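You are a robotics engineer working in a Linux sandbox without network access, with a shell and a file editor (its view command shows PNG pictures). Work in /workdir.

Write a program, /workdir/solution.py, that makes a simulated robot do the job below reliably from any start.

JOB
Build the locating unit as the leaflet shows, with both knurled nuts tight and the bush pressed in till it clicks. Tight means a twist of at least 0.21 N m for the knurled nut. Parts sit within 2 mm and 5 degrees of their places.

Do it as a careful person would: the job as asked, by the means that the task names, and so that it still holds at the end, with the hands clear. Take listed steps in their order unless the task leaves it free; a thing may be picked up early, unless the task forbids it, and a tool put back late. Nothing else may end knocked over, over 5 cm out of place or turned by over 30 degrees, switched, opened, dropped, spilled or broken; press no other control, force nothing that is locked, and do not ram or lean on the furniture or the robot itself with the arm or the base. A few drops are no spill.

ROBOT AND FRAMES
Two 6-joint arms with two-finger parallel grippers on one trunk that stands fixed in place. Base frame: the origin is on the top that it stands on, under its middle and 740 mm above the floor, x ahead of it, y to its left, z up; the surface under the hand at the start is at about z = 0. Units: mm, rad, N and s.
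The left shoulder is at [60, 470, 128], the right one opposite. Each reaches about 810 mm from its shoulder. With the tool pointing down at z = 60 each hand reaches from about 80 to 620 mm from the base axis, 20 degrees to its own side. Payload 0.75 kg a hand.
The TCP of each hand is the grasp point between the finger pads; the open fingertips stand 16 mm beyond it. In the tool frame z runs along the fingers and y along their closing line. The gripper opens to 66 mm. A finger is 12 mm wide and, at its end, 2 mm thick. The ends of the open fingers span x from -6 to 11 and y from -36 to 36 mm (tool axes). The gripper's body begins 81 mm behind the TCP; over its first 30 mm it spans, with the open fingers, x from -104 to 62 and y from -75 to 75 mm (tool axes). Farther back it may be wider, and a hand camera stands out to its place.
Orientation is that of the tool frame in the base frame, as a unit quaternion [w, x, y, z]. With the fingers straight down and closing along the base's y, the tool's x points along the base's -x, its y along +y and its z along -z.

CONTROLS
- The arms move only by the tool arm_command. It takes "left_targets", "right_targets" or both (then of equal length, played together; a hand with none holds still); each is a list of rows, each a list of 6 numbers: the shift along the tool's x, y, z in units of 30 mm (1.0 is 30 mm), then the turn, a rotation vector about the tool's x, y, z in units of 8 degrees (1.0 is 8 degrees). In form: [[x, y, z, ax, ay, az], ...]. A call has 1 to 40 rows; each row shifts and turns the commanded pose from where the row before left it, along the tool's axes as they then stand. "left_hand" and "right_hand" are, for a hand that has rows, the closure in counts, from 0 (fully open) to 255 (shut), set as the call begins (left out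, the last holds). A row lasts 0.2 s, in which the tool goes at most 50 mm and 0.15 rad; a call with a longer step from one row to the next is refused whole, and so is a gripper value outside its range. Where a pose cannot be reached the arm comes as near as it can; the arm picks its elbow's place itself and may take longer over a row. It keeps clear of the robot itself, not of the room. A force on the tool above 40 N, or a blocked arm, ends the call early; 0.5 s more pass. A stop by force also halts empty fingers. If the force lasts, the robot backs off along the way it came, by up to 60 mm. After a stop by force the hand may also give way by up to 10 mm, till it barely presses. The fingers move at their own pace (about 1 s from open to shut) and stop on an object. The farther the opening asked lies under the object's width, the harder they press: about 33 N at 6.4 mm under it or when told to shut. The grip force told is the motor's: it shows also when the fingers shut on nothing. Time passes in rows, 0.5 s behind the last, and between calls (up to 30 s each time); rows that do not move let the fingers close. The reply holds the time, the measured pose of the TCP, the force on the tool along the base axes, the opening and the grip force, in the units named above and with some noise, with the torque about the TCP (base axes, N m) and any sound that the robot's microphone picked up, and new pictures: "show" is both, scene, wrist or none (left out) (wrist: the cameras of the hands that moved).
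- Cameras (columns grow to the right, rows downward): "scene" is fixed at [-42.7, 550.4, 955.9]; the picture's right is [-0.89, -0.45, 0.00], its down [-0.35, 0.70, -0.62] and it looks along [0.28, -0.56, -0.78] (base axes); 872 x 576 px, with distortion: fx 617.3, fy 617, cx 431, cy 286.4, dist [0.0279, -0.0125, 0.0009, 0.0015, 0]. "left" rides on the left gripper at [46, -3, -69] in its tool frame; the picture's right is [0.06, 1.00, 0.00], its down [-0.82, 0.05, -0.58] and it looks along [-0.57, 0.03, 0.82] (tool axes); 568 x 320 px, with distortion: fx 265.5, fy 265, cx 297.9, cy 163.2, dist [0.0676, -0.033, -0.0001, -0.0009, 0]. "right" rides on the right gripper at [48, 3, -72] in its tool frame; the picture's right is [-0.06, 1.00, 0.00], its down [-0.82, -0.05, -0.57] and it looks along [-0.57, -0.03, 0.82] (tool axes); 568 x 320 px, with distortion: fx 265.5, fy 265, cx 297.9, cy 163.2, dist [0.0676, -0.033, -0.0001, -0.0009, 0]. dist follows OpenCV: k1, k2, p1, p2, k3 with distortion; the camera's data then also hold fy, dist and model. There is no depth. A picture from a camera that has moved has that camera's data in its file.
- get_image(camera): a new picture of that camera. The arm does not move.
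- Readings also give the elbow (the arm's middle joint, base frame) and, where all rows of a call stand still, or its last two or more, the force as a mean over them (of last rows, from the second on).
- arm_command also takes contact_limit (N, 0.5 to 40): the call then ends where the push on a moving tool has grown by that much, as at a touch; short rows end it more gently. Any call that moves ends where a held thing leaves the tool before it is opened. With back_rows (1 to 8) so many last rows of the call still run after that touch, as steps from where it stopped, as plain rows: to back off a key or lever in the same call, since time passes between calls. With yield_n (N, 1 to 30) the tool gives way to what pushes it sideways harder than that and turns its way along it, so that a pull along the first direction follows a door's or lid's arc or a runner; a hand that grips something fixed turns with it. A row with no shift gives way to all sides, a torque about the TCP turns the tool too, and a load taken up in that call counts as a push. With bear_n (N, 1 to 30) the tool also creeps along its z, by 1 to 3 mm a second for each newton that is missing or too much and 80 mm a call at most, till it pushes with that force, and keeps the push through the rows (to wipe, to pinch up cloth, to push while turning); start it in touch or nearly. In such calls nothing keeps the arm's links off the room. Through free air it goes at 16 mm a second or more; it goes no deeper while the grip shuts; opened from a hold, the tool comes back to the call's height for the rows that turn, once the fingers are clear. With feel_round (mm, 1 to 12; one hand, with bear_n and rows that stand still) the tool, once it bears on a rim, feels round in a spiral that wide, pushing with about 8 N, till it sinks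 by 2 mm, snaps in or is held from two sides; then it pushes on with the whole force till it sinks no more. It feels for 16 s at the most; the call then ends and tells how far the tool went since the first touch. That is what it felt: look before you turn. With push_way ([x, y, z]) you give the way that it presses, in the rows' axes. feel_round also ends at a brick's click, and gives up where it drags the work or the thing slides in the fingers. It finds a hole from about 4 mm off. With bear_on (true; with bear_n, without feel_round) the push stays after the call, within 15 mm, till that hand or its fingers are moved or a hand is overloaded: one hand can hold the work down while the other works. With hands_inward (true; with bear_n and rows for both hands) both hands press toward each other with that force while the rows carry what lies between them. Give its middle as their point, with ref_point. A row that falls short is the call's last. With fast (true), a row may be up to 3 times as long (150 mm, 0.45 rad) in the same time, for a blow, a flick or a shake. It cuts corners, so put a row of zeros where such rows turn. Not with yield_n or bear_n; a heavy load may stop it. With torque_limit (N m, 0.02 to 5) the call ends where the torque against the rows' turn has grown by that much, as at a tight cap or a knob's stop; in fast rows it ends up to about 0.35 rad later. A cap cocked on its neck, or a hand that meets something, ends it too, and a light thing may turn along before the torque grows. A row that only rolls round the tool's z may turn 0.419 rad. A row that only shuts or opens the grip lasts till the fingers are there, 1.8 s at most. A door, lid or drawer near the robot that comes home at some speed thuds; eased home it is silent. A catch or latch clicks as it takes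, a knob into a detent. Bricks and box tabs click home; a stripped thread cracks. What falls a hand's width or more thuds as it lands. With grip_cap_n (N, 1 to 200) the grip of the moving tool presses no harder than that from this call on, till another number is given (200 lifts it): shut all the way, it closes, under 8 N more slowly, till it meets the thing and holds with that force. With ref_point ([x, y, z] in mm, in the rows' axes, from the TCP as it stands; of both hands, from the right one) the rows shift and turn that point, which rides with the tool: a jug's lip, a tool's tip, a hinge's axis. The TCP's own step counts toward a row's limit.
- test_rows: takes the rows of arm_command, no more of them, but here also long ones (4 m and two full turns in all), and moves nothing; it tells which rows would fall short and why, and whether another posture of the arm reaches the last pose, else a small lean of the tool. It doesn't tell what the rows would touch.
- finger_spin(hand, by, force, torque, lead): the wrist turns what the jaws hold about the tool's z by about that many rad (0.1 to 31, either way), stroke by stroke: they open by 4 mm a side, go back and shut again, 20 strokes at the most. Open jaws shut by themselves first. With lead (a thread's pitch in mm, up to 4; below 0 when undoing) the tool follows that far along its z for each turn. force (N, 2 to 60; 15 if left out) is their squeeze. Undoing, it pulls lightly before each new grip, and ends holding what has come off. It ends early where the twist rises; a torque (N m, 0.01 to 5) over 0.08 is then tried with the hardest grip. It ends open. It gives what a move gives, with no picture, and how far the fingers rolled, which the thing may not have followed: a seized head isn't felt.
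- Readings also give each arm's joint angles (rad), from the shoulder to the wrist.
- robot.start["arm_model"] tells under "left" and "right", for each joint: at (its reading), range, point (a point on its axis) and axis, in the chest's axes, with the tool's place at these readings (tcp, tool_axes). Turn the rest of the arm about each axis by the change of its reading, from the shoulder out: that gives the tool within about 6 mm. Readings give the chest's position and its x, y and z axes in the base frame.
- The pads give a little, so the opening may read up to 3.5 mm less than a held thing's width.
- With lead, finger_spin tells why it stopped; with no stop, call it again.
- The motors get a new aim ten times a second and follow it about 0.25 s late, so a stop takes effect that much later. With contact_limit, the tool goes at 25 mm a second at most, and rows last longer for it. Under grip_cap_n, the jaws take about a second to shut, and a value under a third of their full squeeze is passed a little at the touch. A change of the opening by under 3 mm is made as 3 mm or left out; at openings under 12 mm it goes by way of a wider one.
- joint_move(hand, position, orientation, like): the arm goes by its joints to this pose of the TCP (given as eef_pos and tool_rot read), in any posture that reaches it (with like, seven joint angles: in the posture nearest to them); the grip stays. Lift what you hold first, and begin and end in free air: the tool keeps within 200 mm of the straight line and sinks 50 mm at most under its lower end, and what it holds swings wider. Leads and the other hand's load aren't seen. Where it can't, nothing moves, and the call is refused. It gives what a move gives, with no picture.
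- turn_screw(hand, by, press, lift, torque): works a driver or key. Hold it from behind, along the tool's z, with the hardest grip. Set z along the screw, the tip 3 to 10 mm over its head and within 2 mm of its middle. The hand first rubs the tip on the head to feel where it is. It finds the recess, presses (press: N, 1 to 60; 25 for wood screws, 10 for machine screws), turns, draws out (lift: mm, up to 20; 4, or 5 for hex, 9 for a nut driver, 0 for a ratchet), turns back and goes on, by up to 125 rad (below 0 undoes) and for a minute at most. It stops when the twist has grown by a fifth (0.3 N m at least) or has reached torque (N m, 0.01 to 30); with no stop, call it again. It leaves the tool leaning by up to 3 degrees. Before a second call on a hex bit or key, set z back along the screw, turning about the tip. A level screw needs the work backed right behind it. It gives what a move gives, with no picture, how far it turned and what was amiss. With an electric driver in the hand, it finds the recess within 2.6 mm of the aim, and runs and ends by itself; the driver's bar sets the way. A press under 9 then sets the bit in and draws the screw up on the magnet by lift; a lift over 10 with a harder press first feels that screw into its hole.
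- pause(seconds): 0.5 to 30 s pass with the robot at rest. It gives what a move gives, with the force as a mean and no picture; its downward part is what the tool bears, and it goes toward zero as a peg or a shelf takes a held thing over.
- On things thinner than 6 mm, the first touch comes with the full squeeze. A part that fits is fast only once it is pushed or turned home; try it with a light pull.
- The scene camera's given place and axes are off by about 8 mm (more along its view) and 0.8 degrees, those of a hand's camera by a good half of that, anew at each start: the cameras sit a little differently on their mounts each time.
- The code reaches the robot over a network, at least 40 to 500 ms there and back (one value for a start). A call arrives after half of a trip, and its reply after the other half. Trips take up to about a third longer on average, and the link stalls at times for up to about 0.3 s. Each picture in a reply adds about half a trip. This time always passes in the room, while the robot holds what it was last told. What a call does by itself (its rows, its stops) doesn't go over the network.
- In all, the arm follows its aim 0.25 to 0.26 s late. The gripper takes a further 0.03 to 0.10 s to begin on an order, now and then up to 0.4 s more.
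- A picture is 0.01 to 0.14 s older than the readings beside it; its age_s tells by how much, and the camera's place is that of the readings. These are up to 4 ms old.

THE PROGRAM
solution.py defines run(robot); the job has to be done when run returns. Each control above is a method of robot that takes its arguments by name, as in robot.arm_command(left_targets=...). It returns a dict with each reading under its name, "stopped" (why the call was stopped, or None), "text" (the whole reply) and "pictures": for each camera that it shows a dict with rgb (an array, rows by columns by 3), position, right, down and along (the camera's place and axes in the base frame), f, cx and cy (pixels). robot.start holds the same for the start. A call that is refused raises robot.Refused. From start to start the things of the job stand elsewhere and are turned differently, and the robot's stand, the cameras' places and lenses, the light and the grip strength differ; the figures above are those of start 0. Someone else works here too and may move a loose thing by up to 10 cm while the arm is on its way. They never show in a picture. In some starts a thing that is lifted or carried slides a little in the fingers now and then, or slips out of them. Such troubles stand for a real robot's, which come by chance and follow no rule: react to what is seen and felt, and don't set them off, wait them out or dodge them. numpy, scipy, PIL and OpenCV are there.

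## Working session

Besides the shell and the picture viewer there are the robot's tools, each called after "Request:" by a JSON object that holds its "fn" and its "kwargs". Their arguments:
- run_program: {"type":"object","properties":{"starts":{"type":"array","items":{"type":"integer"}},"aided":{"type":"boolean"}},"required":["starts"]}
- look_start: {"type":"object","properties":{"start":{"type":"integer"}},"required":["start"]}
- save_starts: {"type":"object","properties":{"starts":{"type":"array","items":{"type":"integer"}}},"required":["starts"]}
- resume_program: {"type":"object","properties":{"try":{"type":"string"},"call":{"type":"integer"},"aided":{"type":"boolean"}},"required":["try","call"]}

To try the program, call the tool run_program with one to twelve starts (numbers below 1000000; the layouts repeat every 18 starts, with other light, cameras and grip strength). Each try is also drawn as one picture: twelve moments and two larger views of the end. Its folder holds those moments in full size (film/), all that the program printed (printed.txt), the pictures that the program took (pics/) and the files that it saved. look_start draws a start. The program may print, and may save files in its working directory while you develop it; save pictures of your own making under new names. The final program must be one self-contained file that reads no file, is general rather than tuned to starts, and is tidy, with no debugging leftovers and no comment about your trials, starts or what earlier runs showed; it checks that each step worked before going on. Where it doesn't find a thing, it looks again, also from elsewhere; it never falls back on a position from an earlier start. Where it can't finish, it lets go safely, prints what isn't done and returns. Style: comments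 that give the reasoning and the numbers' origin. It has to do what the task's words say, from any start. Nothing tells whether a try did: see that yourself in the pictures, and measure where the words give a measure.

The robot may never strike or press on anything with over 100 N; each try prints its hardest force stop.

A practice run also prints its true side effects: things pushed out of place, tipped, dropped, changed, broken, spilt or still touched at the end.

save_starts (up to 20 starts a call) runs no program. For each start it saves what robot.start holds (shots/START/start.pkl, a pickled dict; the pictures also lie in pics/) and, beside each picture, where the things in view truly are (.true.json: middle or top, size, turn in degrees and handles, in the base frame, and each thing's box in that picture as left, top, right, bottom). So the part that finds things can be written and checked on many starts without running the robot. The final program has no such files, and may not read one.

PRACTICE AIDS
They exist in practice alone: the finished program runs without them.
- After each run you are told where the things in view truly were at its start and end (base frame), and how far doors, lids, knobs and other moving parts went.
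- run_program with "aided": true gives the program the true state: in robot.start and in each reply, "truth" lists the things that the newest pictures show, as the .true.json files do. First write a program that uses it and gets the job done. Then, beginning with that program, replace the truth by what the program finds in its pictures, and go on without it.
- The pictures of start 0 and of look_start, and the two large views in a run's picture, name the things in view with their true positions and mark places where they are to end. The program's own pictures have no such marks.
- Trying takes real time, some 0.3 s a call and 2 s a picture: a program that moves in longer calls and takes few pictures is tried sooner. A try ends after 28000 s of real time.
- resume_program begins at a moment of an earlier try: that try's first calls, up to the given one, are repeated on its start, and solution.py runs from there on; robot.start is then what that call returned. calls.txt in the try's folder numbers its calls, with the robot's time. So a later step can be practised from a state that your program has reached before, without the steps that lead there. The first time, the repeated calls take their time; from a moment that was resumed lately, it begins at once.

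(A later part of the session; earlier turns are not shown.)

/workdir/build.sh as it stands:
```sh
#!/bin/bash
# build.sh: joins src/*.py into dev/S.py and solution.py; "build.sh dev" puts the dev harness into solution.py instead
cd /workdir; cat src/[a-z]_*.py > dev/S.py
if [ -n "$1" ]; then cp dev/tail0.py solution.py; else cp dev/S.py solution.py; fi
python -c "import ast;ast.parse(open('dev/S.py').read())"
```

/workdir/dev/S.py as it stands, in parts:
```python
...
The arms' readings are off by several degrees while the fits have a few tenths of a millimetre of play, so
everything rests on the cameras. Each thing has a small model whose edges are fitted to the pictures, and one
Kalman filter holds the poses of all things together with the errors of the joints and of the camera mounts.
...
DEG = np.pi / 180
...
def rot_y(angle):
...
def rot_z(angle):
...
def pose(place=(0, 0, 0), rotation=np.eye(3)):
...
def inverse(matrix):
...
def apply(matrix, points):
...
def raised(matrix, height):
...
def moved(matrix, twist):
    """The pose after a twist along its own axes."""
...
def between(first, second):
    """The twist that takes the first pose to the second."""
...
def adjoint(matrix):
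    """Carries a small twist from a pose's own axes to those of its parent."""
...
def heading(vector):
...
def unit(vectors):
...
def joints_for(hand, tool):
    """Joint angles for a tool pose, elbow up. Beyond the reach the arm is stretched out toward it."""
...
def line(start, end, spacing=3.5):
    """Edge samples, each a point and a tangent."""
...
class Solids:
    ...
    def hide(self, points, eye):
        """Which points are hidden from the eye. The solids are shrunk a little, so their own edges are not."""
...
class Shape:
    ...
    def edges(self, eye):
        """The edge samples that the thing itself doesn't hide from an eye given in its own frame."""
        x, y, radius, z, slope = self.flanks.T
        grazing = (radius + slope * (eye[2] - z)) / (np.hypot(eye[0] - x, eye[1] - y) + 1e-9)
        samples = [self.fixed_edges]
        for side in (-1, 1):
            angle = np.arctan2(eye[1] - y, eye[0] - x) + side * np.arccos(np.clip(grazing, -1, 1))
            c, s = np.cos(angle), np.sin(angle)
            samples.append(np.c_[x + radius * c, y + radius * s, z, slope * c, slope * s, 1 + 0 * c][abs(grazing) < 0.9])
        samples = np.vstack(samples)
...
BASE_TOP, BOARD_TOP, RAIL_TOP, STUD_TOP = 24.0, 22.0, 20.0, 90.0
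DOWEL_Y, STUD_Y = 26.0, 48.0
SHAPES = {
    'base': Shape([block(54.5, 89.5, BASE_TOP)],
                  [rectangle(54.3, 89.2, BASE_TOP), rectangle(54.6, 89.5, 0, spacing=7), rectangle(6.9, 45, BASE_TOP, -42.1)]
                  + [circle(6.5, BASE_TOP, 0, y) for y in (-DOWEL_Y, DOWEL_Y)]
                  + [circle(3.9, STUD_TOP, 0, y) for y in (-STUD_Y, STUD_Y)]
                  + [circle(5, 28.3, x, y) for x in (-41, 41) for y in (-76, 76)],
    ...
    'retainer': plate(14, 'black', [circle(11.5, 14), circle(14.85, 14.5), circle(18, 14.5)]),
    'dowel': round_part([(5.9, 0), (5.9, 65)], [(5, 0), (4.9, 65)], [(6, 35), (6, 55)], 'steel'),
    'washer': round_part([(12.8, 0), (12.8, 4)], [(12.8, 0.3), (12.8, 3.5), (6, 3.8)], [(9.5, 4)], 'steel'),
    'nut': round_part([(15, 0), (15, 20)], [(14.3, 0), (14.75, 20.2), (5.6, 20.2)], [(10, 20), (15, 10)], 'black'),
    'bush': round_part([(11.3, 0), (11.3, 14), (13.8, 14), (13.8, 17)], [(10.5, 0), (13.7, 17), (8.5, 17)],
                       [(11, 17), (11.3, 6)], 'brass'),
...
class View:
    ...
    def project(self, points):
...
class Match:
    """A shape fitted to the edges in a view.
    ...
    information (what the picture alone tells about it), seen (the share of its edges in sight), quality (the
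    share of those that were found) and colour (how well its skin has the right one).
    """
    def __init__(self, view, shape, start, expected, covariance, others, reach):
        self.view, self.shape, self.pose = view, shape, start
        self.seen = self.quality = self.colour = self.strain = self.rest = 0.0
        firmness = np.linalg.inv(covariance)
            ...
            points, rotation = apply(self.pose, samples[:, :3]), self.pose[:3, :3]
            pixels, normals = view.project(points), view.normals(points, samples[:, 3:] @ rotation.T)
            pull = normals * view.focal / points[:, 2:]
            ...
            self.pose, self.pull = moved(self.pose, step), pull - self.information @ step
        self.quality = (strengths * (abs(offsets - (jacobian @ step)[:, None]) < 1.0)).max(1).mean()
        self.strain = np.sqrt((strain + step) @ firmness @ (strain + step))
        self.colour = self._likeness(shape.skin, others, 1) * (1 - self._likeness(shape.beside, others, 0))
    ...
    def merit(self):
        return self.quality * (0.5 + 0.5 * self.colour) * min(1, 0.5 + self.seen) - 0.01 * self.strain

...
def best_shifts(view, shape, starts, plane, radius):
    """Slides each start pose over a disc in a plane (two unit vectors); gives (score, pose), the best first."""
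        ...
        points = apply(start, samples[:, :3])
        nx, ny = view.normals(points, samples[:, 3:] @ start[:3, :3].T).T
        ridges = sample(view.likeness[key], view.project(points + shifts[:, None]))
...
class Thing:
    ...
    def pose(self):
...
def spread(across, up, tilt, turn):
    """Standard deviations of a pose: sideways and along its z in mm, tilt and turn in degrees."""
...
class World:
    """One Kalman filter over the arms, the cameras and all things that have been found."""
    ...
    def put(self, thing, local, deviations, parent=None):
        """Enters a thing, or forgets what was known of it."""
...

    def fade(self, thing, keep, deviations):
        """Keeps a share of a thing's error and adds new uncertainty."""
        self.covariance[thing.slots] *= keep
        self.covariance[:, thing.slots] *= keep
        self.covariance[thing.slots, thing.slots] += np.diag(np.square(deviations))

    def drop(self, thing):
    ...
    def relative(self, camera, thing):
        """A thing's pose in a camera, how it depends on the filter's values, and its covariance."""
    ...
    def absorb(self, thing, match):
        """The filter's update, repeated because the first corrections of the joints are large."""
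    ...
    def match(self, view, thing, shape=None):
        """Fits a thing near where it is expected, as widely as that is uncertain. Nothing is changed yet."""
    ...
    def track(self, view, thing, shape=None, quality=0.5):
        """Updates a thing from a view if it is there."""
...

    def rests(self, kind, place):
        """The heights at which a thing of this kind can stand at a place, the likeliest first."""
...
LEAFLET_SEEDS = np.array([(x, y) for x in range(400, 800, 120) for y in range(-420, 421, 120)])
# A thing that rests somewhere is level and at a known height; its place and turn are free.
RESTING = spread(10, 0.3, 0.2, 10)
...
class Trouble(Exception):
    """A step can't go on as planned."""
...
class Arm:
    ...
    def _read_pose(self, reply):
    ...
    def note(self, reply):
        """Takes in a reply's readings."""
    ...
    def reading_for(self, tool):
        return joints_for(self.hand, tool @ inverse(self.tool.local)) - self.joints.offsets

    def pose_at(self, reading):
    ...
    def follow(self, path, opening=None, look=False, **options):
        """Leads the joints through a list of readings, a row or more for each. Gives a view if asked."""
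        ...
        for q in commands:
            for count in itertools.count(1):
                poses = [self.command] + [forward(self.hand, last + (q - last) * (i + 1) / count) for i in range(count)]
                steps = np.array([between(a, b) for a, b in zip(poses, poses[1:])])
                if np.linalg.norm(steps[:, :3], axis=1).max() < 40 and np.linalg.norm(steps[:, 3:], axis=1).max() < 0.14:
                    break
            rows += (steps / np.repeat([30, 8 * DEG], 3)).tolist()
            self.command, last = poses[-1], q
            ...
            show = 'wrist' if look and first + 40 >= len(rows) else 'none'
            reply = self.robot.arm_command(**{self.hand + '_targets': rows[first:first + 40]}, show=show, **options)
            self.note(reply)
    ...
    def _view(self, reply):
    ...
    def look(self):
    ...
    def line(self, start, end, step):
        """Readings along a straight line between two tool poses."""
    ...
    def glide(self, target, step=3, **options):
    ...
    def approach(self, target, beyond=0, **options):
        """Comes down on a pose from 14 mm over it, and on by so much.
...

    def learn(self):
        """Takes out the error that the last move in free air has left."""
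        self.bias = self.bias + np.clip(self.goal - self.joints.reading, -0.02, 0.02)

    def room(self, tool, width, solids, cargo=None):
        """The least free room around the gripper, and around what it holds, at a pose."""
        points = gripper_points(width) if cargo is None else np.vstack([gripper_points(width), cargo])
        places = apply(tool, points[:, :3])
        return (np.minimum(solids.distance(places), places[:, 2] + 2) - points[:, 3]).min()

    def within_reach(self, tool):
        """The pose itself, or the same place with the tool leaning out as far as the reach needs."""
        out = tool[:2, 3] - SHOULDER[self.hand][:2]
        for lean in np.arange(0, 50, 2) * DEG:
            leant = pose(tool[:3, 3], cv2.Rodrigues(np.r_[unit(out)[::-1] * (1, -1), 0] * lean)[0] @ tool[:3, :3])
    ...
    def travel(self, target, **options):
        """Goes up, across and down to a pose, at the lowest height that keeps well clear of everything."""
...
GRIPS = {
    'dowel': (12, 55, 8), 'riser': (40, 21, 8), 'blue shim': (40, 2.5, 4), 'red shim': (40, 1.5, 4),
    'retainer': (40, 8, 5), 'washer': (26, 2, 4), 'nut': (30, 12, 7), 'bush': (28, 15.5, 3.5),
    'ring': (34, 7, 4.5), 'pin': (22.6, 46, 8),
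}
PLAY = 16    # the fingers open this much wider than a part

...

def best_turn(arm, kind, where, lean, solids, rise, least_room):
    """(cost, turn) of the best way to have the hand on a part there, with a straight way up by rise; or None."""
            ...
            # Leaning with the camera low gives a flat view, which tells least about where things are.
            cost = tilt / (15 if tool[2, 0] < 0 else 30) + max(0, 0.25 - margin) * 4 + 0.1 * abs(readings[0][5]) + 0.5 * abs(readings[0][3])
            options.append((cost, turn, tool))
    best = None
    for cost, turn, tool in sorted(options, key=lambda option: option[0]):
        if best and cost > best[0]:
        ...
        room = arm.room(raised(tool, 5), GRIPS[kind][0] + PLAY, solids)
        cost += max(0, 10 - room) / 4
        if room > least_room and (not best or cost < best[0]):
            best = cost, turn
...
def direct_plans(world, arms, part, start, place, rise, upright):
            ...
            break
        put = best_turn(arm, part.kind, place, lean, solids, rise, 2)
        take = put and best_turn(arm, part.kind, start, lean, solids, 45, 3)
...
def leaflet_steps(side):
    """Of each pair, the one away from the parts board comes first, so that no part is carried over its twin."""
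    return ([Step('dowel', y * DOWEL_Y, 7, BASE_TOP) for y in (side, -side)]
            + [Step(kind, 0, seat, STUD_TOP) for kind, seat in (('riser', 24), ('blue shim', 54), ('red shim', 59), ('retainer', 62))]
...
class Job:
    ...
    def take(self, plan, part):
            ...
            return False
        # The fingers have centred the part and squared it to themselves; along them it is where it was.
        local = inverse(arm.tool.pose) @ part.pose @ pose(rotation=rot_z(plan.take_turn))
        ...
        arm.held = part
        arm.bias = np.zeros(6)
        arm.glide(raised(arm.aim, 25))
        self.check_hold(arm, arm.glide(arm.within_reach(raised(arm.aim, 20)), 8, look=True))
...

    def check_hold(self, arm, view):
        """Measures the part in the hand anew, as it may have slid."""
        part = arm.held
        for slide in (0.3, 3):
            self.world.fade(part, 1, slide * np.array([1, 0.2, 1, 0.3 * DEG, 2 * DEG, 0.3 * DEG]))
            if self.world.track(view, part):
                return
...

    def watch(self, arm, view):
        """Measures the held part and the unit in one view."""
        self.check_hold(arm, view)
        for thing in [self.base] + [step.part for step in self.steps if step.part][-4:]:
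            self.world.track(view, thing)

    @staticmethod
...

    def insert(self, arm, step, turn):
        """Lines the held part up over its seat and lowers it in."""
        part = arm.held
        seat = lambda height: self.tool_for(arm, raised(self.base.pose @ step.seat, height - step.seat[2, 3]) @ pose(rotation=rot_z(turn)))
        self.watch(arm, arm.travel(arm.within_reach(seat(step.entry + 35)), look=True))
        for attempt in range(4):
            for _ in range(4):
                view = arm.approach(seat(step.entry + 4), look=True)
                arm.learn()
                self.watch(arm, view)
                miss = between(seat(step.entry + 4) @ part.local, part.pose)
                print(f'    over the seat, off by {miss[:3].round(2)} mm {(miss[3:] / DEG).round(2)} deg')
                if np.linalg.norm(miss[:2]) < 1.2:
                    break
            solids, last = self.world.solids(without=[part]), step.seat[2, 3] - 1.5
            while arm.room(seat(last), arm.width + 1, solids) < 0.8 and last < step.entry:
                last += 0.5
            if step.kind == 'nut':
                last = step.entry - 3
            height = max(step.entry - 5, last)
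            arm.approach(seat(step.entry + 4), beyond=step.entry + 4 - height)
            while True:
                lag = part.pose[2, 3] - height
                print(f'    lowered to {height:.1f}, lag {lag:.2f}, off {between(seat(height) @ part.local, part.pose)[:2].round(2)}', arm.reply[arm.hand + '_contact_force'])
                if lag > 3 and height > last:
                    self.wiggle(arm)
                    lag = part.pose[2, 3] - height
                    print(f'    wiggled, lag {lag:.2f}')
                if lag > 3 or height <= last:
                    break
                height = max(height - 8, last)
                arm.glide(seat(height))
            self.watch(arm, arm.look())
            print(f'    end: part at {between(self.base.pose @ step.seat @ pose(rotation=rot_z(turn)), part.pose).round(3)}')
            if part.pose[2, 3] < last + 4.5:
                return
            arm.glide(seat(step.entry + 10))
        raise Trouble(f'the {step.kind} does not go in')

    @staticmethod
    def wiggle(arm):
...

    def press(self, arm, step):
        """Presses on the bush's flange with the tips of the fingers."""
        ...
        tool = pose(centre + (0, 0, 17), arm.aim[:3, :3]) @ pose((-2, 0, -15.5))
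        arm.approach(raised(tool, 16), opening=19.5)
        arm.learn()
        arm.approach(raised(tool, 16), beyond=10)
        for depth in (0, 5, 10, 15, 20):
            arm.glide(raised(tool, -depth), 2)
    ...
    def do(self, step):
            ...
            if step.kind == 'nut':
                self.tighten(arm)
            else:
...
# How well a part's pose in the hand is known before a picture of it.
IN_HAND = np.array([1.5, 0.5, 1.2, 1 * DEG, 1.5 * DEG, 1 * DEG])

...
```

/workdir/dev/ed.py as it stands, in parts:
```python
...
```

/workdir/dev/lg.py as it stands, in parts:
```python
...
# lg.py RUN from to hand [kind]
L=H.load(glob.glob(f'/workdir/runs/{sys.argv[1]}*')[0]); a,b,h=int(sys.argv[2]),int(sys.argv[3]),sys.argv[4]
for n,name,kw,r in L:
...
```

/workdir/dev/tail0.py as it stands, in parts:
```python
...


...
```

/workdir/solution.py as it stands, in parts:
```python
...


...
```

```bash
cd /workdir && export OMP_NUM_THREADS=1 OPENBLAS_NUM_THREADS=1
python - <<'E'
import sys; sys.path.insert(0,'dev')
from ed import *
# ---- shapes: lower rims at the top of their chamfers
sub('b',"[(5, 0), (4.9, 65)]","[(5.9, 1), (4.9, 65)]")
sub('b',"[(14.3, 0), (14.75, 20.2), (5.6, 20.2)]","[(15, 1), (14.75, 20.2), (5.6, 20.2)]")
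sub('b',"[(10.5, 0), (13.7, 17), (8.5, 17)]","[(11.3, 1.2), (13.7, 17), (8.5, 17)]")
# ---- world
sub('d','''    def fade(self, thing, keep, deviations):
        """Keeps a share of a thing's error and adds new uncertainty."""
        self.covariance[thing.slots] *= keep
        self.covariance[:, thing.slots] *= keep
        self.covariance[thing.slots, thing.slots] += np.diag(np.square(deviations))
''','''    def fade(self, thing, keep, deviations, about=np.eye(4)):
        """Keeps a share of a thing's error and adds new uncertainty, with turns about a point of the thing."""
        self.covariance[thing.slots] *= keep
        self.covariance[:, thing.slots] *= keep
        self.covariance[thing.slots, thing.slots] += adjoint(about) * np.square(deviations) @ adjoint(about).T
''')
sub('d',"    def rests(",'''    def track_held(self, view, part, pinch):
        """Updates a part that is pinched at a point along its y. It may have slid on the pads or swung between them."""
        self.fade(part, 1, SLIDE / 12, pinch)
        steady = self.match(view, part)
        expected, _, covariance = self.relative(view.camera, part)
        covariance = covariance + adjoint(pinch) * SLIDE ** 2 @ adjoint(pinch).T
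        swung = [expected @ pinch @ pose(rotation=rot_y(swing * DEG)) @ inverse(pinch) for swing in range(-20, 21, 4)]
        starts = swung[3:8] + [start for _, start in best_shifts(view, part.shape, swung, expected[:3, [0, 2]].T, 8)[:4]]
        others = self.solids(view.camera.pose, without=[part])
        slid = max((Match(view, part.shape, start, expected, covariance, others, 8) for start in starts), key=lambda match: match.merit)
        if slid.convincing and (not steady.convincing or slid.quality > steady.quality + 0.05):
            print(f'    SLID {between(expected @ pinch, slid.pose @ pinch).round(2)} q {steady.quality:.2f} -> {slid.quality:.2f}')
            self.fade(part, 1, SLIDE, pinch)
            self.absorb(part, slid)
        elif steady.convincing:
            self.absorb(part, steady)
        else:
            print(f'    held part unseen q {steady.quality:.2f} {slid.quality:.2f} c {steady.colour:.2f} seen {steady.seen:.2f}')
        return slid.convincing or steady.convincing

    def rests(''')
sub('d',"# A thing that rests somewhere","# How far a part may get out of place in the fingers; the pads allow no more than a slide and a swing.\nSLIDE = np.array([3, 0.5, 3, 0.7 * DEG, 7 * DEG, 0.7 * DEG])\n# A thing that rests somewhere")
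# ---- arm
sub('e',"""        return joints_for(self.hand, tool @ inverse(self.tool.local)) - self.joints.offsets
""","""        return (joints_for(self.hand, tool @ inverse(self.tool.local)) - self.joints.offsets + np.pi) % (2 * np.pi) - np.pi
""")
sub('e',"""            for count in itertools.count(1):
""","""            # A row that only rolls the wrist may be nearly three times as long as another.
            most = 0.41 if abs(q - last)[:5].max() < 1e-7 else 0.14
            for count in itertools.count(int(abs(q - last).max() / 0.41) + 1):
""")
sub('e',"np.linalg.norm(steps[:, 3:], axis=1).max() < 0.14:","np.linalg.norm(steps[:, 3:], axis=1).max() < most:")
sub('e',"rows += (steps / np.repeat([30, 8 * DEG], 3)).tolist()","rows += (steps / np.repeat([30, 8 * DEG], 3)).round(6).tolist()")
sub('e','''    def learn(self):
        """Takes out the error that the last move in free air has left."""
        self.bias = self.bias + np.clip(self.goal - self.joints.reading, -0.02, 0.02)
''','''    def learn(self):
        """Takes out most of the error that the last move in free air has left; the rest of it is chance."""
        self.bias = self.bias + 0.7 * np.clip(self.goal - self.joints.reading, -0.025, 0.025)

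    def roll(self, angle, **options):
        """Rolls the wrist to a reading, with the other joints as they are."""
        self.follow([self.goal])
        return self.follow([np.r_[self.goal[:5], angle]], **options)

    @property
    def twist(self):
        """The torque against a clockwise roll. It comes from the roll's own motor, which has little friction."""
        return -np.dot(self.reply[self.hand + '_wrist_torque'], self._read_pose(self.reply)[:3, 2])
''')
sub('e',"""        self.follow([self.goal])
        return self.follow([np.r_[self.goal[:5], angle]], **options)
""","""        return self.follow([self.goal, np.r_[self.goal[:5], angle]], **options)
""")
# ---- plans
sub('f',"def best_turn(arm, kind, where, lean, solids, rise, least_room):","def best_turn(arm, kind, where, lean, solids, rise, least_room, roll=0.0):")
sub('f',"""            cost = tilt / (15 if tool[2, 0] < 0 else 30) + max(0, 0.25 - margin) * 4 + 0.1 * abs(readings[0][5]) + 0.5 * abs(readings[0][3])
""","""            cost = tilt / (15 if tool[2, 0] < 0 else 30) + max(0, 0.25 - margin) * 4
            cost += (1 if roll else 0.1) * abs(readings[0][5] - roll) + 0.5 * abs(readings[0][3])
""")
sub('f',"""        cost += max(0, 10 - room) / 4
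""","""        hidden = solids.hide(apply(raised(where, rise - 15), foot), apply(raised(tool, rise - 15), arm.camera.local[:3, 3]))
        cost += max(0, 10 - room) / 4 + 2 * hidden.mean()
""")
sub('f',"""    best = None
""","""    # The part's foot should be in sight as it enters or leaves its seat.
    foot, best = SHAPES[kind].fixed_edges[SHAPES[kind].fixed_edges[:, 2] < 1.5, :3], None
""")
sub('f',"put = best_turn(arm, part.kind, place, lean, solids, rise, 2)","put = best_turn(arm, part.kind, place, lean, solids, rise, 2, -STROKE if upright else 0)")
sub('f',"PLAY = 16 ","STROKE = 2.8    # a nut is spun by rolling the wrist from minus this to plus this\nPLAY = 16 ")
# ---- job
sub('g',"Step('dowel', y * DOWEL_Y, 7, BASE_TOP)","Step('dowel', y * DOWEL_Y, 4, BASE_TOP)")
cut('g',"    def check_hold","    def watch",'''    def check_hold(self, arm, view):
        if arm.width < GRIPS[arm.held.kind][0] - 6:
            raise Trouble(f'the {arm.held.kind} has slipped out')
        self.world.track_held(view, arm.held, pose((0, 0, GRIPS[arm.held.kind][1])))

''')
cut('g',"    def insert(","    def press(",'''    def insert(self, arm, step, turn):
        """Lines the held part up over its seat and lowers it in."""
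        part, level = arm.held, step.seat[2, 3]

        def seat(height):
            return self.tool_for(arm, raised(self.base.pose @ step.seat, height - level) @ pose(rotation=rot_z(turn)))

        self.watch(arm, arm.travel(arm.within_reach(seat(step.entry + 35)), look=True))
        arm.learn()
        for attempt in range(4):
            for allowed in (0.7, 0.9, 1.1, 1.3, 1.5):
                self.watch(arm, arm.approach(seat(step.entry + 5), look=True))
                arm.learn()
                miss = between(seat(step.entry + 5) @ part.local, part.pose)
                print(f'    over the seat, off by {miss[:3].round(2)} mm {(miss[3:] / DEG).round(2)} deg')
                if np.linalg.norm(miss[:2]) < allowed and np.linalg.norm(miss[3:]) < 1.5 * DEG:
                    break
            # The part is let go a little early where the fingers would meet the unit.
            solids, last = self.world.solids(without=[part]), step.entry - 4 if step.kind == 'nut' else level - 1.5
            while arm.room(seat(last), arm.width + 1, solids) < 0.8 and last < step.entry:
                last += 0.5
            for height in [*np.arange(step.entry - 5, last + 3, -10), last]:
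                arm.glide(seat(height))
                print(f'    lowered to {height:.1f}, lag {part.pose[2, 3] - height:.2f}, off {between(seat(height) @ part.local, part.pose)[:2].round(2)}', arm.reply[arm.hand + '_contact_force'])
                for radius in (1.5, 2.5):
                    if part.pose[2, 3] > height + 3.5:
                        self.wiggle(arm, radius)
                        print(f'    wiggled, lag {part.pose[2, 3] - height:.2f}')
                if part.pose[2, 3] > height + 5:
                    break
            self.watch(arm, arm.look())
            miss = between(self.base.pose @ step.seat @ pose(rotation=rot_z(turn)), part.pose)
            print(f'    end: part at {miss.round(3)}')
            if miss[2] + level < last + 5 and np.linalg.norm(miss[:2]) < 2:
                return
            arm.glide(seat(step.entry + 12))
        raise Trouble(f'the {step.kind} does not go in')

    @staticmethod
    def wiggle(arm, radius):
        """Circles the tool while it bears lightly, so that the part's chamfer finds the hole."""
        centre = arm.aim
        poses = [pose(radius * np.array([np.cos(a), np.sin(a), 0])) @ centre for a in np.arange(9) * np.pi / 4]
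        arm.follow([arm.reading_for(each) for each in poses + [centre]])

    def tighten(self, arm, step):
        """Spins the nut down with a light grip, which slips harmlessly at the seat, and then pulls it tight."""
        nut = arm.held
        height = (inverse(self.base.pose) @ nut.pose)[2, 3]
        back = self.base.pose @ step.seat @ pose(rotation=rot_z(heading((inverse(self.base.pose @ step.seat) @ nut.pose)[:3, 0])))
        for stroke in range(12):
            arm.follow([], opening=0, grip_cap_n=10)
            arm.roll(STROKE)
            twist = arm.twist
            arm.held = None
            arm.follow([], opening=42)
            self.world.put(nut, raised(step.seat, height - 1.3 - step.seat[2, 3]), spread(0.5, 1.5, 1, 0.5), self.base)
            view = arm.roll(-STROKE, look=True)
            self.orient_on_unit(view)
            found = self.world.track(view, nut)
            height = nut.local[2, 3]
            print(f'    stroke {stroke}: twist {twist:.2f} found {found} nut at {between(step.seat, nut.local).round(2)} tool off {between(arm.aim, arm.tool.pose)[:3].round(1)}')
            target = raised(back, max(height - step.seat[2, 3], 0) - 1) @ grasp('nut', 0)
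            arm.follow([np.r_[arm.reading_for(target)[:5], -STROKE]])
            if twist > 0.12:
                break
        arm.follow([], opening=0, grip_cap_n=200)
        for _ in range(25):
            arm.roll(arm.goal[5] + 0.04)
            print(f'    twist {arm.twist:.2f} q6 {arm.joints.reading[5]:.3f} goal {arm.goal[5]:.3f}')
            if arm.twist > 0.5:
                break
        arm.follow([], opening=42)

    def orient_on_unit(self, view):
        for thing in [self.base] + [step.part for step in self.steps if step.part][-4:]:
            self.world.track(view, thing)

''')
sub('g',"""        self.check_hold(arm, view)
        for thing in [self.base] + [step.part for step in self.steps if step.part][-4:]:
            self.world.track(view, thing)
""","""        self.check_hold(arm, view)
        self.orient_on_unit(view)
""")
sub('g',"self.tighten(arm)","self.tighten(arm, step)")
sub('g',"""        arm.approach(raised(tool, 16), opening=19.5)
""","""        arm.glide(raised(tool, 30), 8, opening=19.5)
        arm.approach(raised(tool, 16))
""")
sub('g',"for depth in (0, 5, 10, 15, 20):","for depth in (0, 4, 8, 12, 16, 20, 24):")
E
./build.sh dev; cat > tmp/h1.py <<'E'
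# replays a run's held-part views from a checkpoint: only the estimator, driven by the log
import sys; sys.path.insert(0,'/workdir/dev')
import S,harness as H; from dbg import *
H.G['out']='tmp/rp'; H.install()
run,n=sys.argv[1],int(sys.argv[2]); L=H.load(run); job=H.restore(f'{run}/ck/{n}.pkl',H.Replay(L,n))
step=[s for s in job.steps if not s.part][0]
try: job.do(step)
except SystemExit as e: print(e)
E
python tmp/h1.py runs/011_start0 48
```

```text
[48 0s] == checkpoint dowel
[48 0s] dowel: right arm, lean 0, cost 0.3 
[57 204s]     SLID [-3.46  0.67 -8.65 -0.02 -0.11 -0.  ] q 0.78 -> 0.83
[58 208s]     over the seat, off by [ 6.45 -4.69 -3.41] mm [  0.29   2.58 159.83] deg
replay diverges at 59
```

```bash
cd /workdir && python dev/ov.py tmp/rp/ 56 57 58 s=1.6 c=3 crop=220,20,380,200
```

```text
(no output)
```

View /workdir/tmp/a.png

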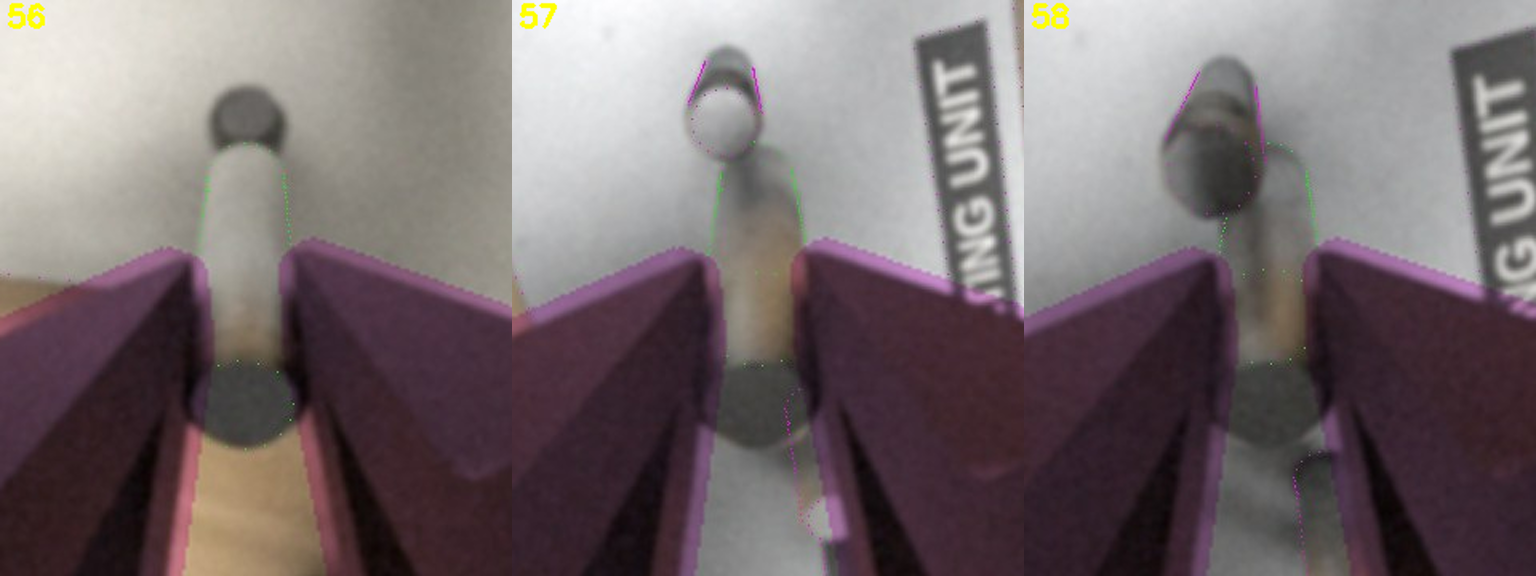

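```bash
cd /workdir && export OMP_NUM_THREADS=1 OPENBLAS_NUM_THREADS=1 && python - <<'E'
import sys; sys.path.insert(0,'dev')
from ed import *
sub('b',"""        samples = [self.fixed_edges]
""","""        samples = [np.c_[self.fixed_edges, np.ones(len(self.fixed_edges))]]
""")
sub('b',"slope * c, slope * s, 1 + 0 * c][abs","slope * c, slope * s, 1 + 0 * c, 0 * c][abs")
sub('b','''"""The edge samples that the thing itself doesn't hide from an eye given in its own frame."""''',
'''"""The edge samples that the thing itself doesn't hide from an eye given in its own frame.

        A last column is 1 for a true edge and 0 for the outline of a round flank.
        """''')
sub('c',"samples[:, 3:] @ rotation.T","samples[:, 3:6] @ rotation.T")
sub('c',"samples[:, 3:] @ start[:3, :3].T","samples[:, 3:6] @ start[:3, :3].T")
sub('c',"self.seen = self.quality = self.colour","self.seen = self.quality = self.rims = self.colour")
sub('c',"""        self.quality = (strengths * (abs(offsets - (jacobian @ step)[:, None]) < 1.0)).max(1).mean()
""","""        found = (strengths * (abs(offsets - (jacobian @ step)[:, None]) < 1.0)).max(1)
        self.quality, self.rims = found.mean(), found @ samples[:, 6] / max(samples[:, 6].sum(), 1)
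""")
sub('c',"""share of those that were found) and colour (how well its skin has the right one).""","""share of those that were found), rims (the same without the flanks, which fit as well when the thing slides
    along them) and colour (how well its skin has the right one).""")
sub('c',"return self.quality * (0.5 + 0.5 * self.colour)","return (self.quality + self.rims) / 2 * (0.5 + 0.5 * self.colour)")
sub('d',"(not steady.convincing or slid.quality > steady.quality + 0.05):","slid.rims > max(steady.rims + 0.2, 0.55):")
sub('d',"q {steady.quality:.2f} -> {slid.quality:.2f}","rims {steady.rims:.2f} -> {slid.rims:.2f}")
sub('d',"        return slid.convincing or steady.convincing\n","")
cut('g',"        # The fingers have centred","        arm.bias = np.zeros(6)\n        arm.glide(raised(arm.aim, 25))",'''        self.attach(arm, part, plan.take_turn, plan.lean)
''')
sub('g',"    def check_hold(",'''    def attach(self, arm, part, turn, lean):
        """The fingers have centred the part and squared it to themselves; along them it is where it was."""
        meant = inverse(grasp(part.kind, lean))
        slip = between(meant, inverse(arm.tool.pose) @ part.pose @ pose(rotation=rot_z(turn))) * (1, 0, 1, 0, 1, 0)
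        self.world.put(part, moved(meant, slip), np.zeros(6), arm.tool)
        self.world.fade(part, 1, IN_HAND, pose((0, 0, GRIPS[part.kind][1])))
        arm.held = part

    def check_hold(''')
sub('g',"IN_HAND = np.array([1.5, 0.5, 1.2, 1 * DEG, 1.5 * DEG, 1 * DEG])","IN_HAND = np.array([1.2, 0.4, 1.0, 0.8 * DEG, 1.2 * DEG, 0.8 * DEG])")
E
./build.sh dev; cat > dev/est.py <<'E'
# est.py RUN [ck ...]: estimator-only replay of the held-part views of a run, against the truth
import sys,glob,os; sys.path.insert(0,'/workdir/dev')
import S,harness as H; from dbg import *
H.G['out']='/workdir/tmp/rp'; H.install()
run=glob.glob(f'/workdir/runs/{sys.argv[1]}*')[0]; L=H.load(run); cks=sorted(int(os.path.basename(f)[:-4]) for f in glob.glob(run+'/ck/*'))
for n0,n1 in zip(cks,cks[1:]+[10**6]):
    if len(sys.argv)>2 and str(n0) not in sys.argv[2:]: continue
    job=H.restore(f'{run}/ck/{n0}.pkl',None); todo=[s for s in job.steps if not s.part]
    if not todo: break
    kind=todo[0].kind; W=job.world; closing=False; out=[]
    for n,name,kw,r in L:
        if not n0<n<=n1 or isinstance(r,str) or name!='arm_command': continue
        H.flush_view(); H.G['n']=n; H.G['truth']=r.get('truth') or H.G['truth']
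        arm=job.arms[0] if 'left_targets' in kw else job.arms[1]; arm.note(r); cmd=kw.get(arm.hand+'_hand')
        near=min(job.loose(kind),key=lambda t:np.linalg.norm(t.pose[:3,3]-arm.tool.pose[:3,3]),default=None)
        if cmd==255 and not arm.held and near:
            rel=S.inverse(near.pose)@arm.tool.pose; turn=S.heading(rel[:3,1])-np.pi/2
            if near.shape.period: turn=round(turn/np.pi)*np.pi
            z=S.rot_z(-turn)@rel[:3,2]; job.attach(arm,near,turn,np.arctan2(z[0],-z[2]))
        elif cmd is not None and cmd<255 and arm.held:
            p=arm.held; arm.held=None
            if p.pose[2,3]>3.9 and np.linalg.norm(p.pose[:2,3]-job.base.pose[:2,3])<60: break
            W.put(p,S.pose((*p.pose[:2,3],0),S.rot_z(S.heading(p.pose[:3,0]))),S.spread(2,.3,.2,3))
        if r['pictures']:
            v=arm._view(H.unpack(r))
            if arm.held:
                try: job.watch(arm,v)
                except S.Trouble as e: print(e); break
                p=arm.held; c=S.apply(p.pose,(0,0,p.shape.height/2)); t=min(H.truth_of(kind),key=lambda t:np.linalg.norm(t[0]-c),default=None)
                if t: out.append(f"{n}:{','.join('%.0f'%x for x in c-t[0]+1e-9)} t{np.degrees(np.arccos(p.pose[2,2])):.0f}/{t[2]}")
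            elif near: W.fade(near,1,S.spread(1,0,0,1)); W.track(v,near)
    print(kind,' | '.join(out).replace('-0','0'))
E
python dev/est.py 011_start0 & python dev/est.py 011_start2 > tmp/o2; wait; cat tmp/o2
```

```text
[46 0s]     held part unseen q 0.62 0.53 c 0.37 seen 0.28
dowel 40:-1,0,0 t1/1 | 41:-1,-1,1 t4/3 | 42:-1,-1,0 t1/2 | 46:-1,-1,0 t2/1
[76 0s]     held part unseen q 0.72 0.78 c 0.33 seen 0.20
dowel 56:1,0,0 t1/0 | 57:-1,-1,0 t7/7 | 58:-1,-1,0 t7/6 | 62:-1,-1,-1 t9/9 | 64:-1,0,0 t9/8 | 68:-2,-1,-1 t10/10 | 70:-1,-1,0 t11/10 | 71:-1,0,0 t2/2 | 76:-1,1,-1 t1/0
[86 0s]     held part unseen q 0.91 0.93 c 0.36 seen 0.65
[87 0s]     held part unseen q 0.92 0.92 c 0.39 seen 0.65
[98 0s]     held part unseen q 0.85 0.85 c 0.32 seen 0.46
riser 86:-2,0,-1 t1/1 | 87:-1,0,0 t0/0 | 88:-2,0,-1 t0/0 | 98:-2,0,-1 t0/0
blue shim 109:-1,0,0 t1/0 | 110:-1,-1,1 t0/1 | 111:-1,-1,1 t1/1 | 117:-1,-1,0 t1/0
red shim 127:-1,0,1 t1/0 | 128:-1,-1,1 t0/0 | 129:-1,-1,1 t0/1 | 134:-1,-1,0 t1/1
retainer 144:-1,-1,-1 t1/0 | 145:-1,-1,1 t1/1 | 146:-1,0,0 t1/1 | 151:-1,-1,0 t0/0
[162 0s]     held part unseen q 0.81 0.74 c 0.07 seen 0.68
[163 0s]     held part unseen q 0.75 0.66 c 0.12 seen 0.66
[164 0s]     held part unseen q 0.68 0.73 c 0.21 seen 0.66
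[165 0s]     held part unseen q 0.79 0.77 c 0.01 seen 0.66
[166 0s]     held part unseen q 0.83 0.86 c 0.19 seen 0.66
[167 0s]     held part unseen q 0.87 0.85 c 0.10 seen 0.65
[170 0s]     held part unseen q 0.82 0.88 c 0.11 seen 0.60
washer 162:1,0,-1 t0/1 | 163:-1,0,0 t1/1 | 164:-1,0,0 t0/1 | 165:-1,-1,0 t0/1 | 166:-1,0,-1 t0/1 | 167:-1,0,-1 t0/1 | 170:-1,-1,-1 t0/1
[180 0s]     held part unseen q 0.85 0.87 c 0.05 seen 0.65
[181 0s]     held part unseen q 0.83 0.85 c 0.21 seen 0.68
[182 0s]     held part unseen q 0.81 0.83 c 0.16 seen 0.65
[183 0s]     held part unseen q 0.82 0.83 c 0.14 seen 0.68
[186 0s]     held part unseen q 0.78 0.79 c 0.30 seen 0.65
washer 180:1,0,1 t0/0 | 181:0,0,0 t1/1 | 182:0,0,-1 t0/0 | 183:0,0,-1 t0/0 | 186:1,-1,-1 t0/1
[207 0s]     SLID [ 3.31 -0.73  7.87  0.   -0.19  0.  ] rims 0.24 -> 0.65
nut 196:2,1,-3 t5/0 | 197:1,1,-3 t6/1 | 198:0,0,-3 t5/1 | 199:1,1,-3 t5/1 | 200:0,1,-2 t5/1 | 202:1,1,-2 t5/1 | 207:-5,-8,-8 t16/0
[45 0s]     held part unseen q 0.91 0.91 c 0.39 seen 0.53
[50 0s]     held part unseen q 0.89 1.00 c 0.30 seen 0.22
dowel 43:-1,-2,1 t0/0 | 44:-1,-3,0 t0/0 | 45:-1,-2,0 t1/1 | 46:-1,-3,0 t0/1 | 50:-1,-2,0 t0/0
dowel 61:-1,-1,0 t1/0 | 62:0,-1,0 t0/0 | 63:-1,-3,-1 t2/2 | 67:-1,-2,-1 t1/1
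[90 0s]     held part unseen q 0.95 0.95 c 0.40 seen 0.38
riser 78:0,-2,0 t1/1 | 79:-1,-2,0 t0/1 | 80:0,-2,0 t1/1 | 90:0,-2,-1 t0/0
blue shim 100:0,-1,0 t0/0 | 101:-1,-2,0 t0/1 | 102:-1,-2,-1 t0/0 | 103:-1,-1,0 t0/0 | 109:-1,-2,-1 t0/0
red shim 119:-1,-1,0 t0/0 | 120:-1,-2,0 t1/1 | 121:-1,-2,0 t0/0 | 122:-1,-2,1 t0/1 | 123:-1,-1,0 t0/0 | 128:-1,-2,0 t0/1
retainer 138:-2,-2,0 t1/1 | 139:-1,-2,0 t1/1 | 140:-1,-2,0 t1/1 | 141:0,-2,0 t0/0 | 146:-1,-3,-1 t0/0
[171 0s]     held part unseen q 0.82 0.81 c 0.30 seen 0.70
[173 0s]     held part unseen q 0.71 0.80 c 0.33 seen 0.70
[177 0s]     held part unseen q 0.92 0.92 c 0.76 seen 0.62
washer 157:0,-1,0 t0/0 | 158:-1,-3,-1 t1/1 | 171:-1,-3,-1 t1/1 | 172:0,-2,1 t0/1 | 173:-1,-1,1 t3/3 | 174:-1,-1,1 t1/2 | 177:-2,-1,2 t2/7
[189 0s]     held part unseen q 0.64 0.83 c 0.19 seen 0.66
[190 0s]     held part unseen q 0.75 0.83 c 0.26 seen 0.66
[193 0s]     held part unseen q 0.74 0.81 c 0.19 seen 0.66
[195 0s]     held part unseen q 0.79 0.89 c 0.20 seen 0.66
[196 0s]     held part unseen q 0.79 0.86 c 0.21 seen 0.66
[199 0s]     held part unseen q 0.72 0.85 c 0.21 seen 0.66
[201 0s]     held part unseen q 0.81 0.85 c 0.24 seen 0.66
[204 0s]     held part unseen q 0.75 0.91 c 0.23 seen 0.66
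[206 0s]     held part unseen q 0.79 0.79 c 0.19 seen 0.66
[210 0s]     held part unseen q 0.88 0.90 c 0.20 seen 0.62
washer 188:1,0,0 t1/0 | 189:0,-3,-2 t2/1 | 190:0,-3,-2 t0/1 | 193:-1,-3,-2 t0/0 | 195:0,-3,-2 t0/1 | 196:0,-2,-1 t0/0 | 199:0,-3,-2 t0/0 | 201:0,-3,-1 t0/1 | 204:0,-3,-2 t0/0 | 206:0,-3,-1 t1/1 | 210:0,-2,-2 t1/1
[234 0s]     held part unseen q 0.66 0.72 c 0.69 seen 0.69
[235 0s]     held part unseen q 0.67 0.73 c 0.72 seen 0.69
nut 221:-1,-1,-2 t1/1 | 222:-1,-1,-2 t1/3 | 234:-2,0,0 t0/1 | 235:0,-1,1 t2/2 | 236:1,-4,-3 t5/2 | 237:2,-5,-3 t5/2 | 239:2,-5,-3 t5/0
```

```bash
cd /workdir && python - <<'E'
import sys; sys.path.insert(0,'dev')
import S,harness as H; from dbg import *
ims=[]
for run,ns in(('011_start0',(190,196,197,200)),('011_start2',(221,234,236,239))):
    L={e[0]:e for e in H.load('runs/'+run)}
    for n in ns:
        p=list(H.unpack(L[n][3])['pictures'].values())[0]['rgb'][20:220,200:400]
        ims.append(cv2.resize(((p/255)**.45*255).astype(np.uint8),None,fx=2.1,fy=2.1,interpolation=cv2.INTER_CUBIC))
montage(ims,4,'tmp/a.png')
E
```

```text
(no output)
```

View /workdir/tmp/a.png

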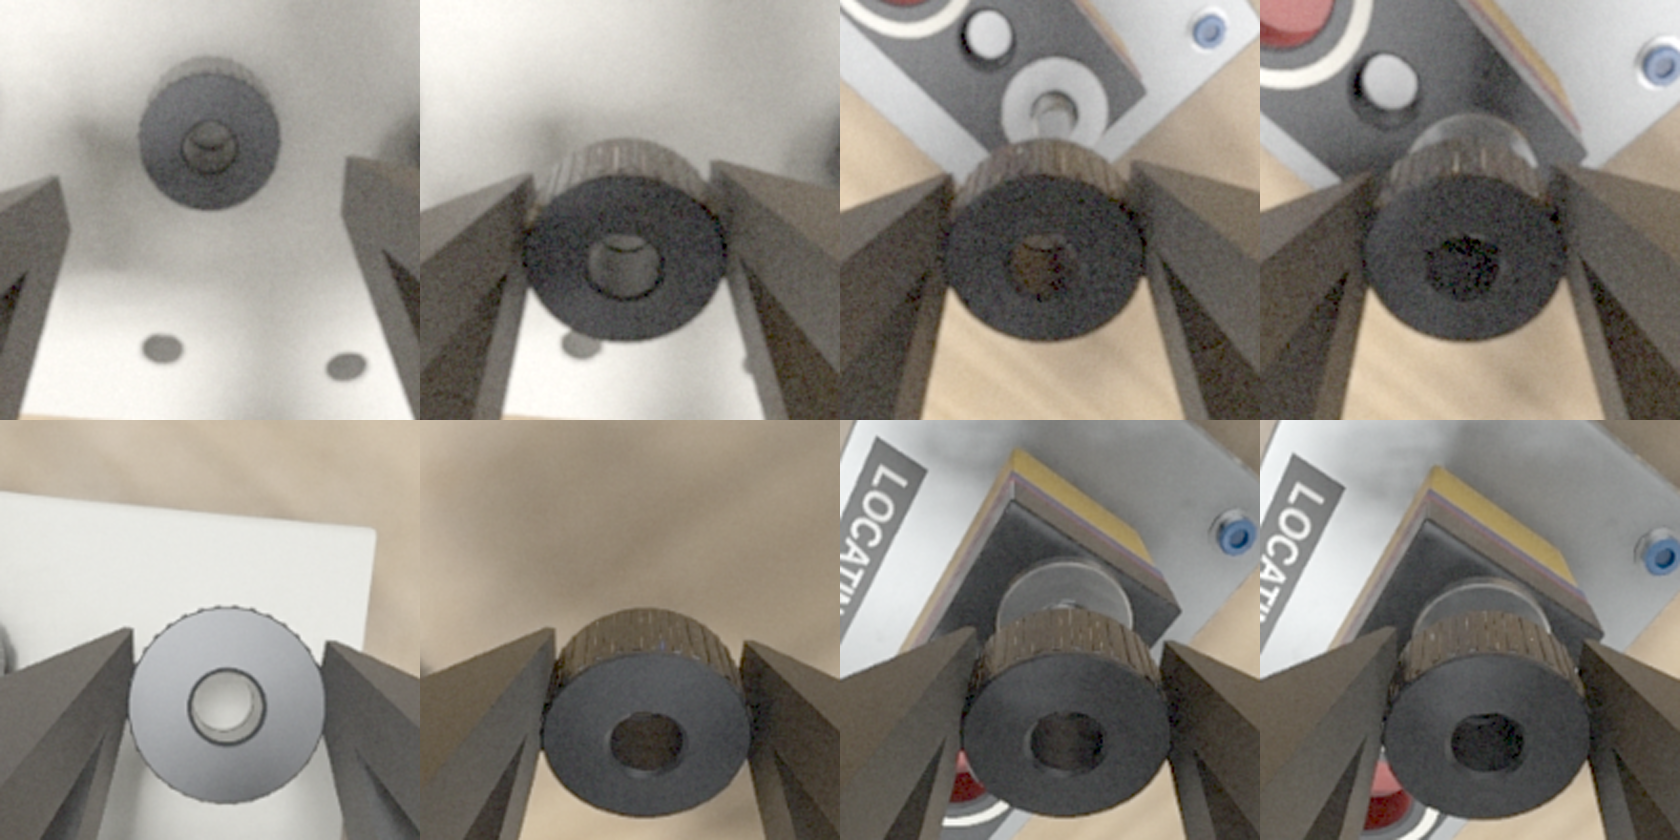

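```bash
cd /workdir && export OMP_NUM_THREADS=1 OPENBLAS_NUM_THREADS=1 && cat > tmp/n1.py <<'E'
import sys; sys.path.insert(0,'/workdir/dev')
import S; from dbg import *
ims=[]; th=S.World.track_held
want=eval(sys.argv[1]); sys.argv=sys.argv[:1]+sys.argv[2:]
def f(s,v,p,pinch):
    import harness as H
    if H.G['n'] in want:
        e=s.relative(v.camera,p)[0]; m=s.match(v,p); c=v.project(S.apply(e,(0,0,p.shape.height/2))).astype(int)
        im=overlay(S,v,[(p.shape,e,(0,255,0)),(p.shape,m.pose,(255,0,255))],5,.45); ims.append(im[max(0,5*(c[1]-70)):5*(c[1]+70),5*(c[0]-70):5*(c[0]+70)])
        print(H.G['n'],S.between(e,m.pose),m.quality,m.rims)
S.World.track_held=f
exec(open('/workdir/dev/est.py').read())
montage(ims,2,'/workdir/tmp/a.png')
E
python tmp/n1.py '(234,236,188,190)' 011_start2 179 212
```

```text
188 [ 0.59 -0.06  0.47  0.01  0.    0.  ] 0.8439720336148626 0.8439720336148626
190 [-0.21 -0.01  2.22 -0.01  0.02 -0.  ] 0.7916590879336523 0.7916590879336523
washer 188:0,-1,0 t0/0 | 189:0,-2,-2 t1/1 | 190:-1,-3,-2 t1/1 | 193:-1,-2,-2 t0/0 | 195:0,-3,-2 t1/1 | 196:-1,-2,-2 t1/0 | 199:0,-3,-2 t0/0 | 201:0,-3,-1 t1/1 | 204:0,-2,-2 t0/0 | 206:0,-2,-2 t1/1 | 210:0,-2,-2 t1/1
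234 [ 4.48  0.09 -4.28 -0.01 -0.07 -0.  ] 0.6308112909639992 0.6253056163450312
236 [ 4.09 -0.16 -4.17 -0.01 -0.07 -0.  ] 0.6335835409159642 0.6265279979411742
nut 221:-1,-2,1 t1/1 | 222:-2,-1,1 t2/3 | 234:-2,0,0 t0/1 | 235:0,-1,1 t2/2 | 236:0,-1,1 t2/2 | 237:-1,-1,1 t2/2 | 239:-1,-1,1 t2/0
```

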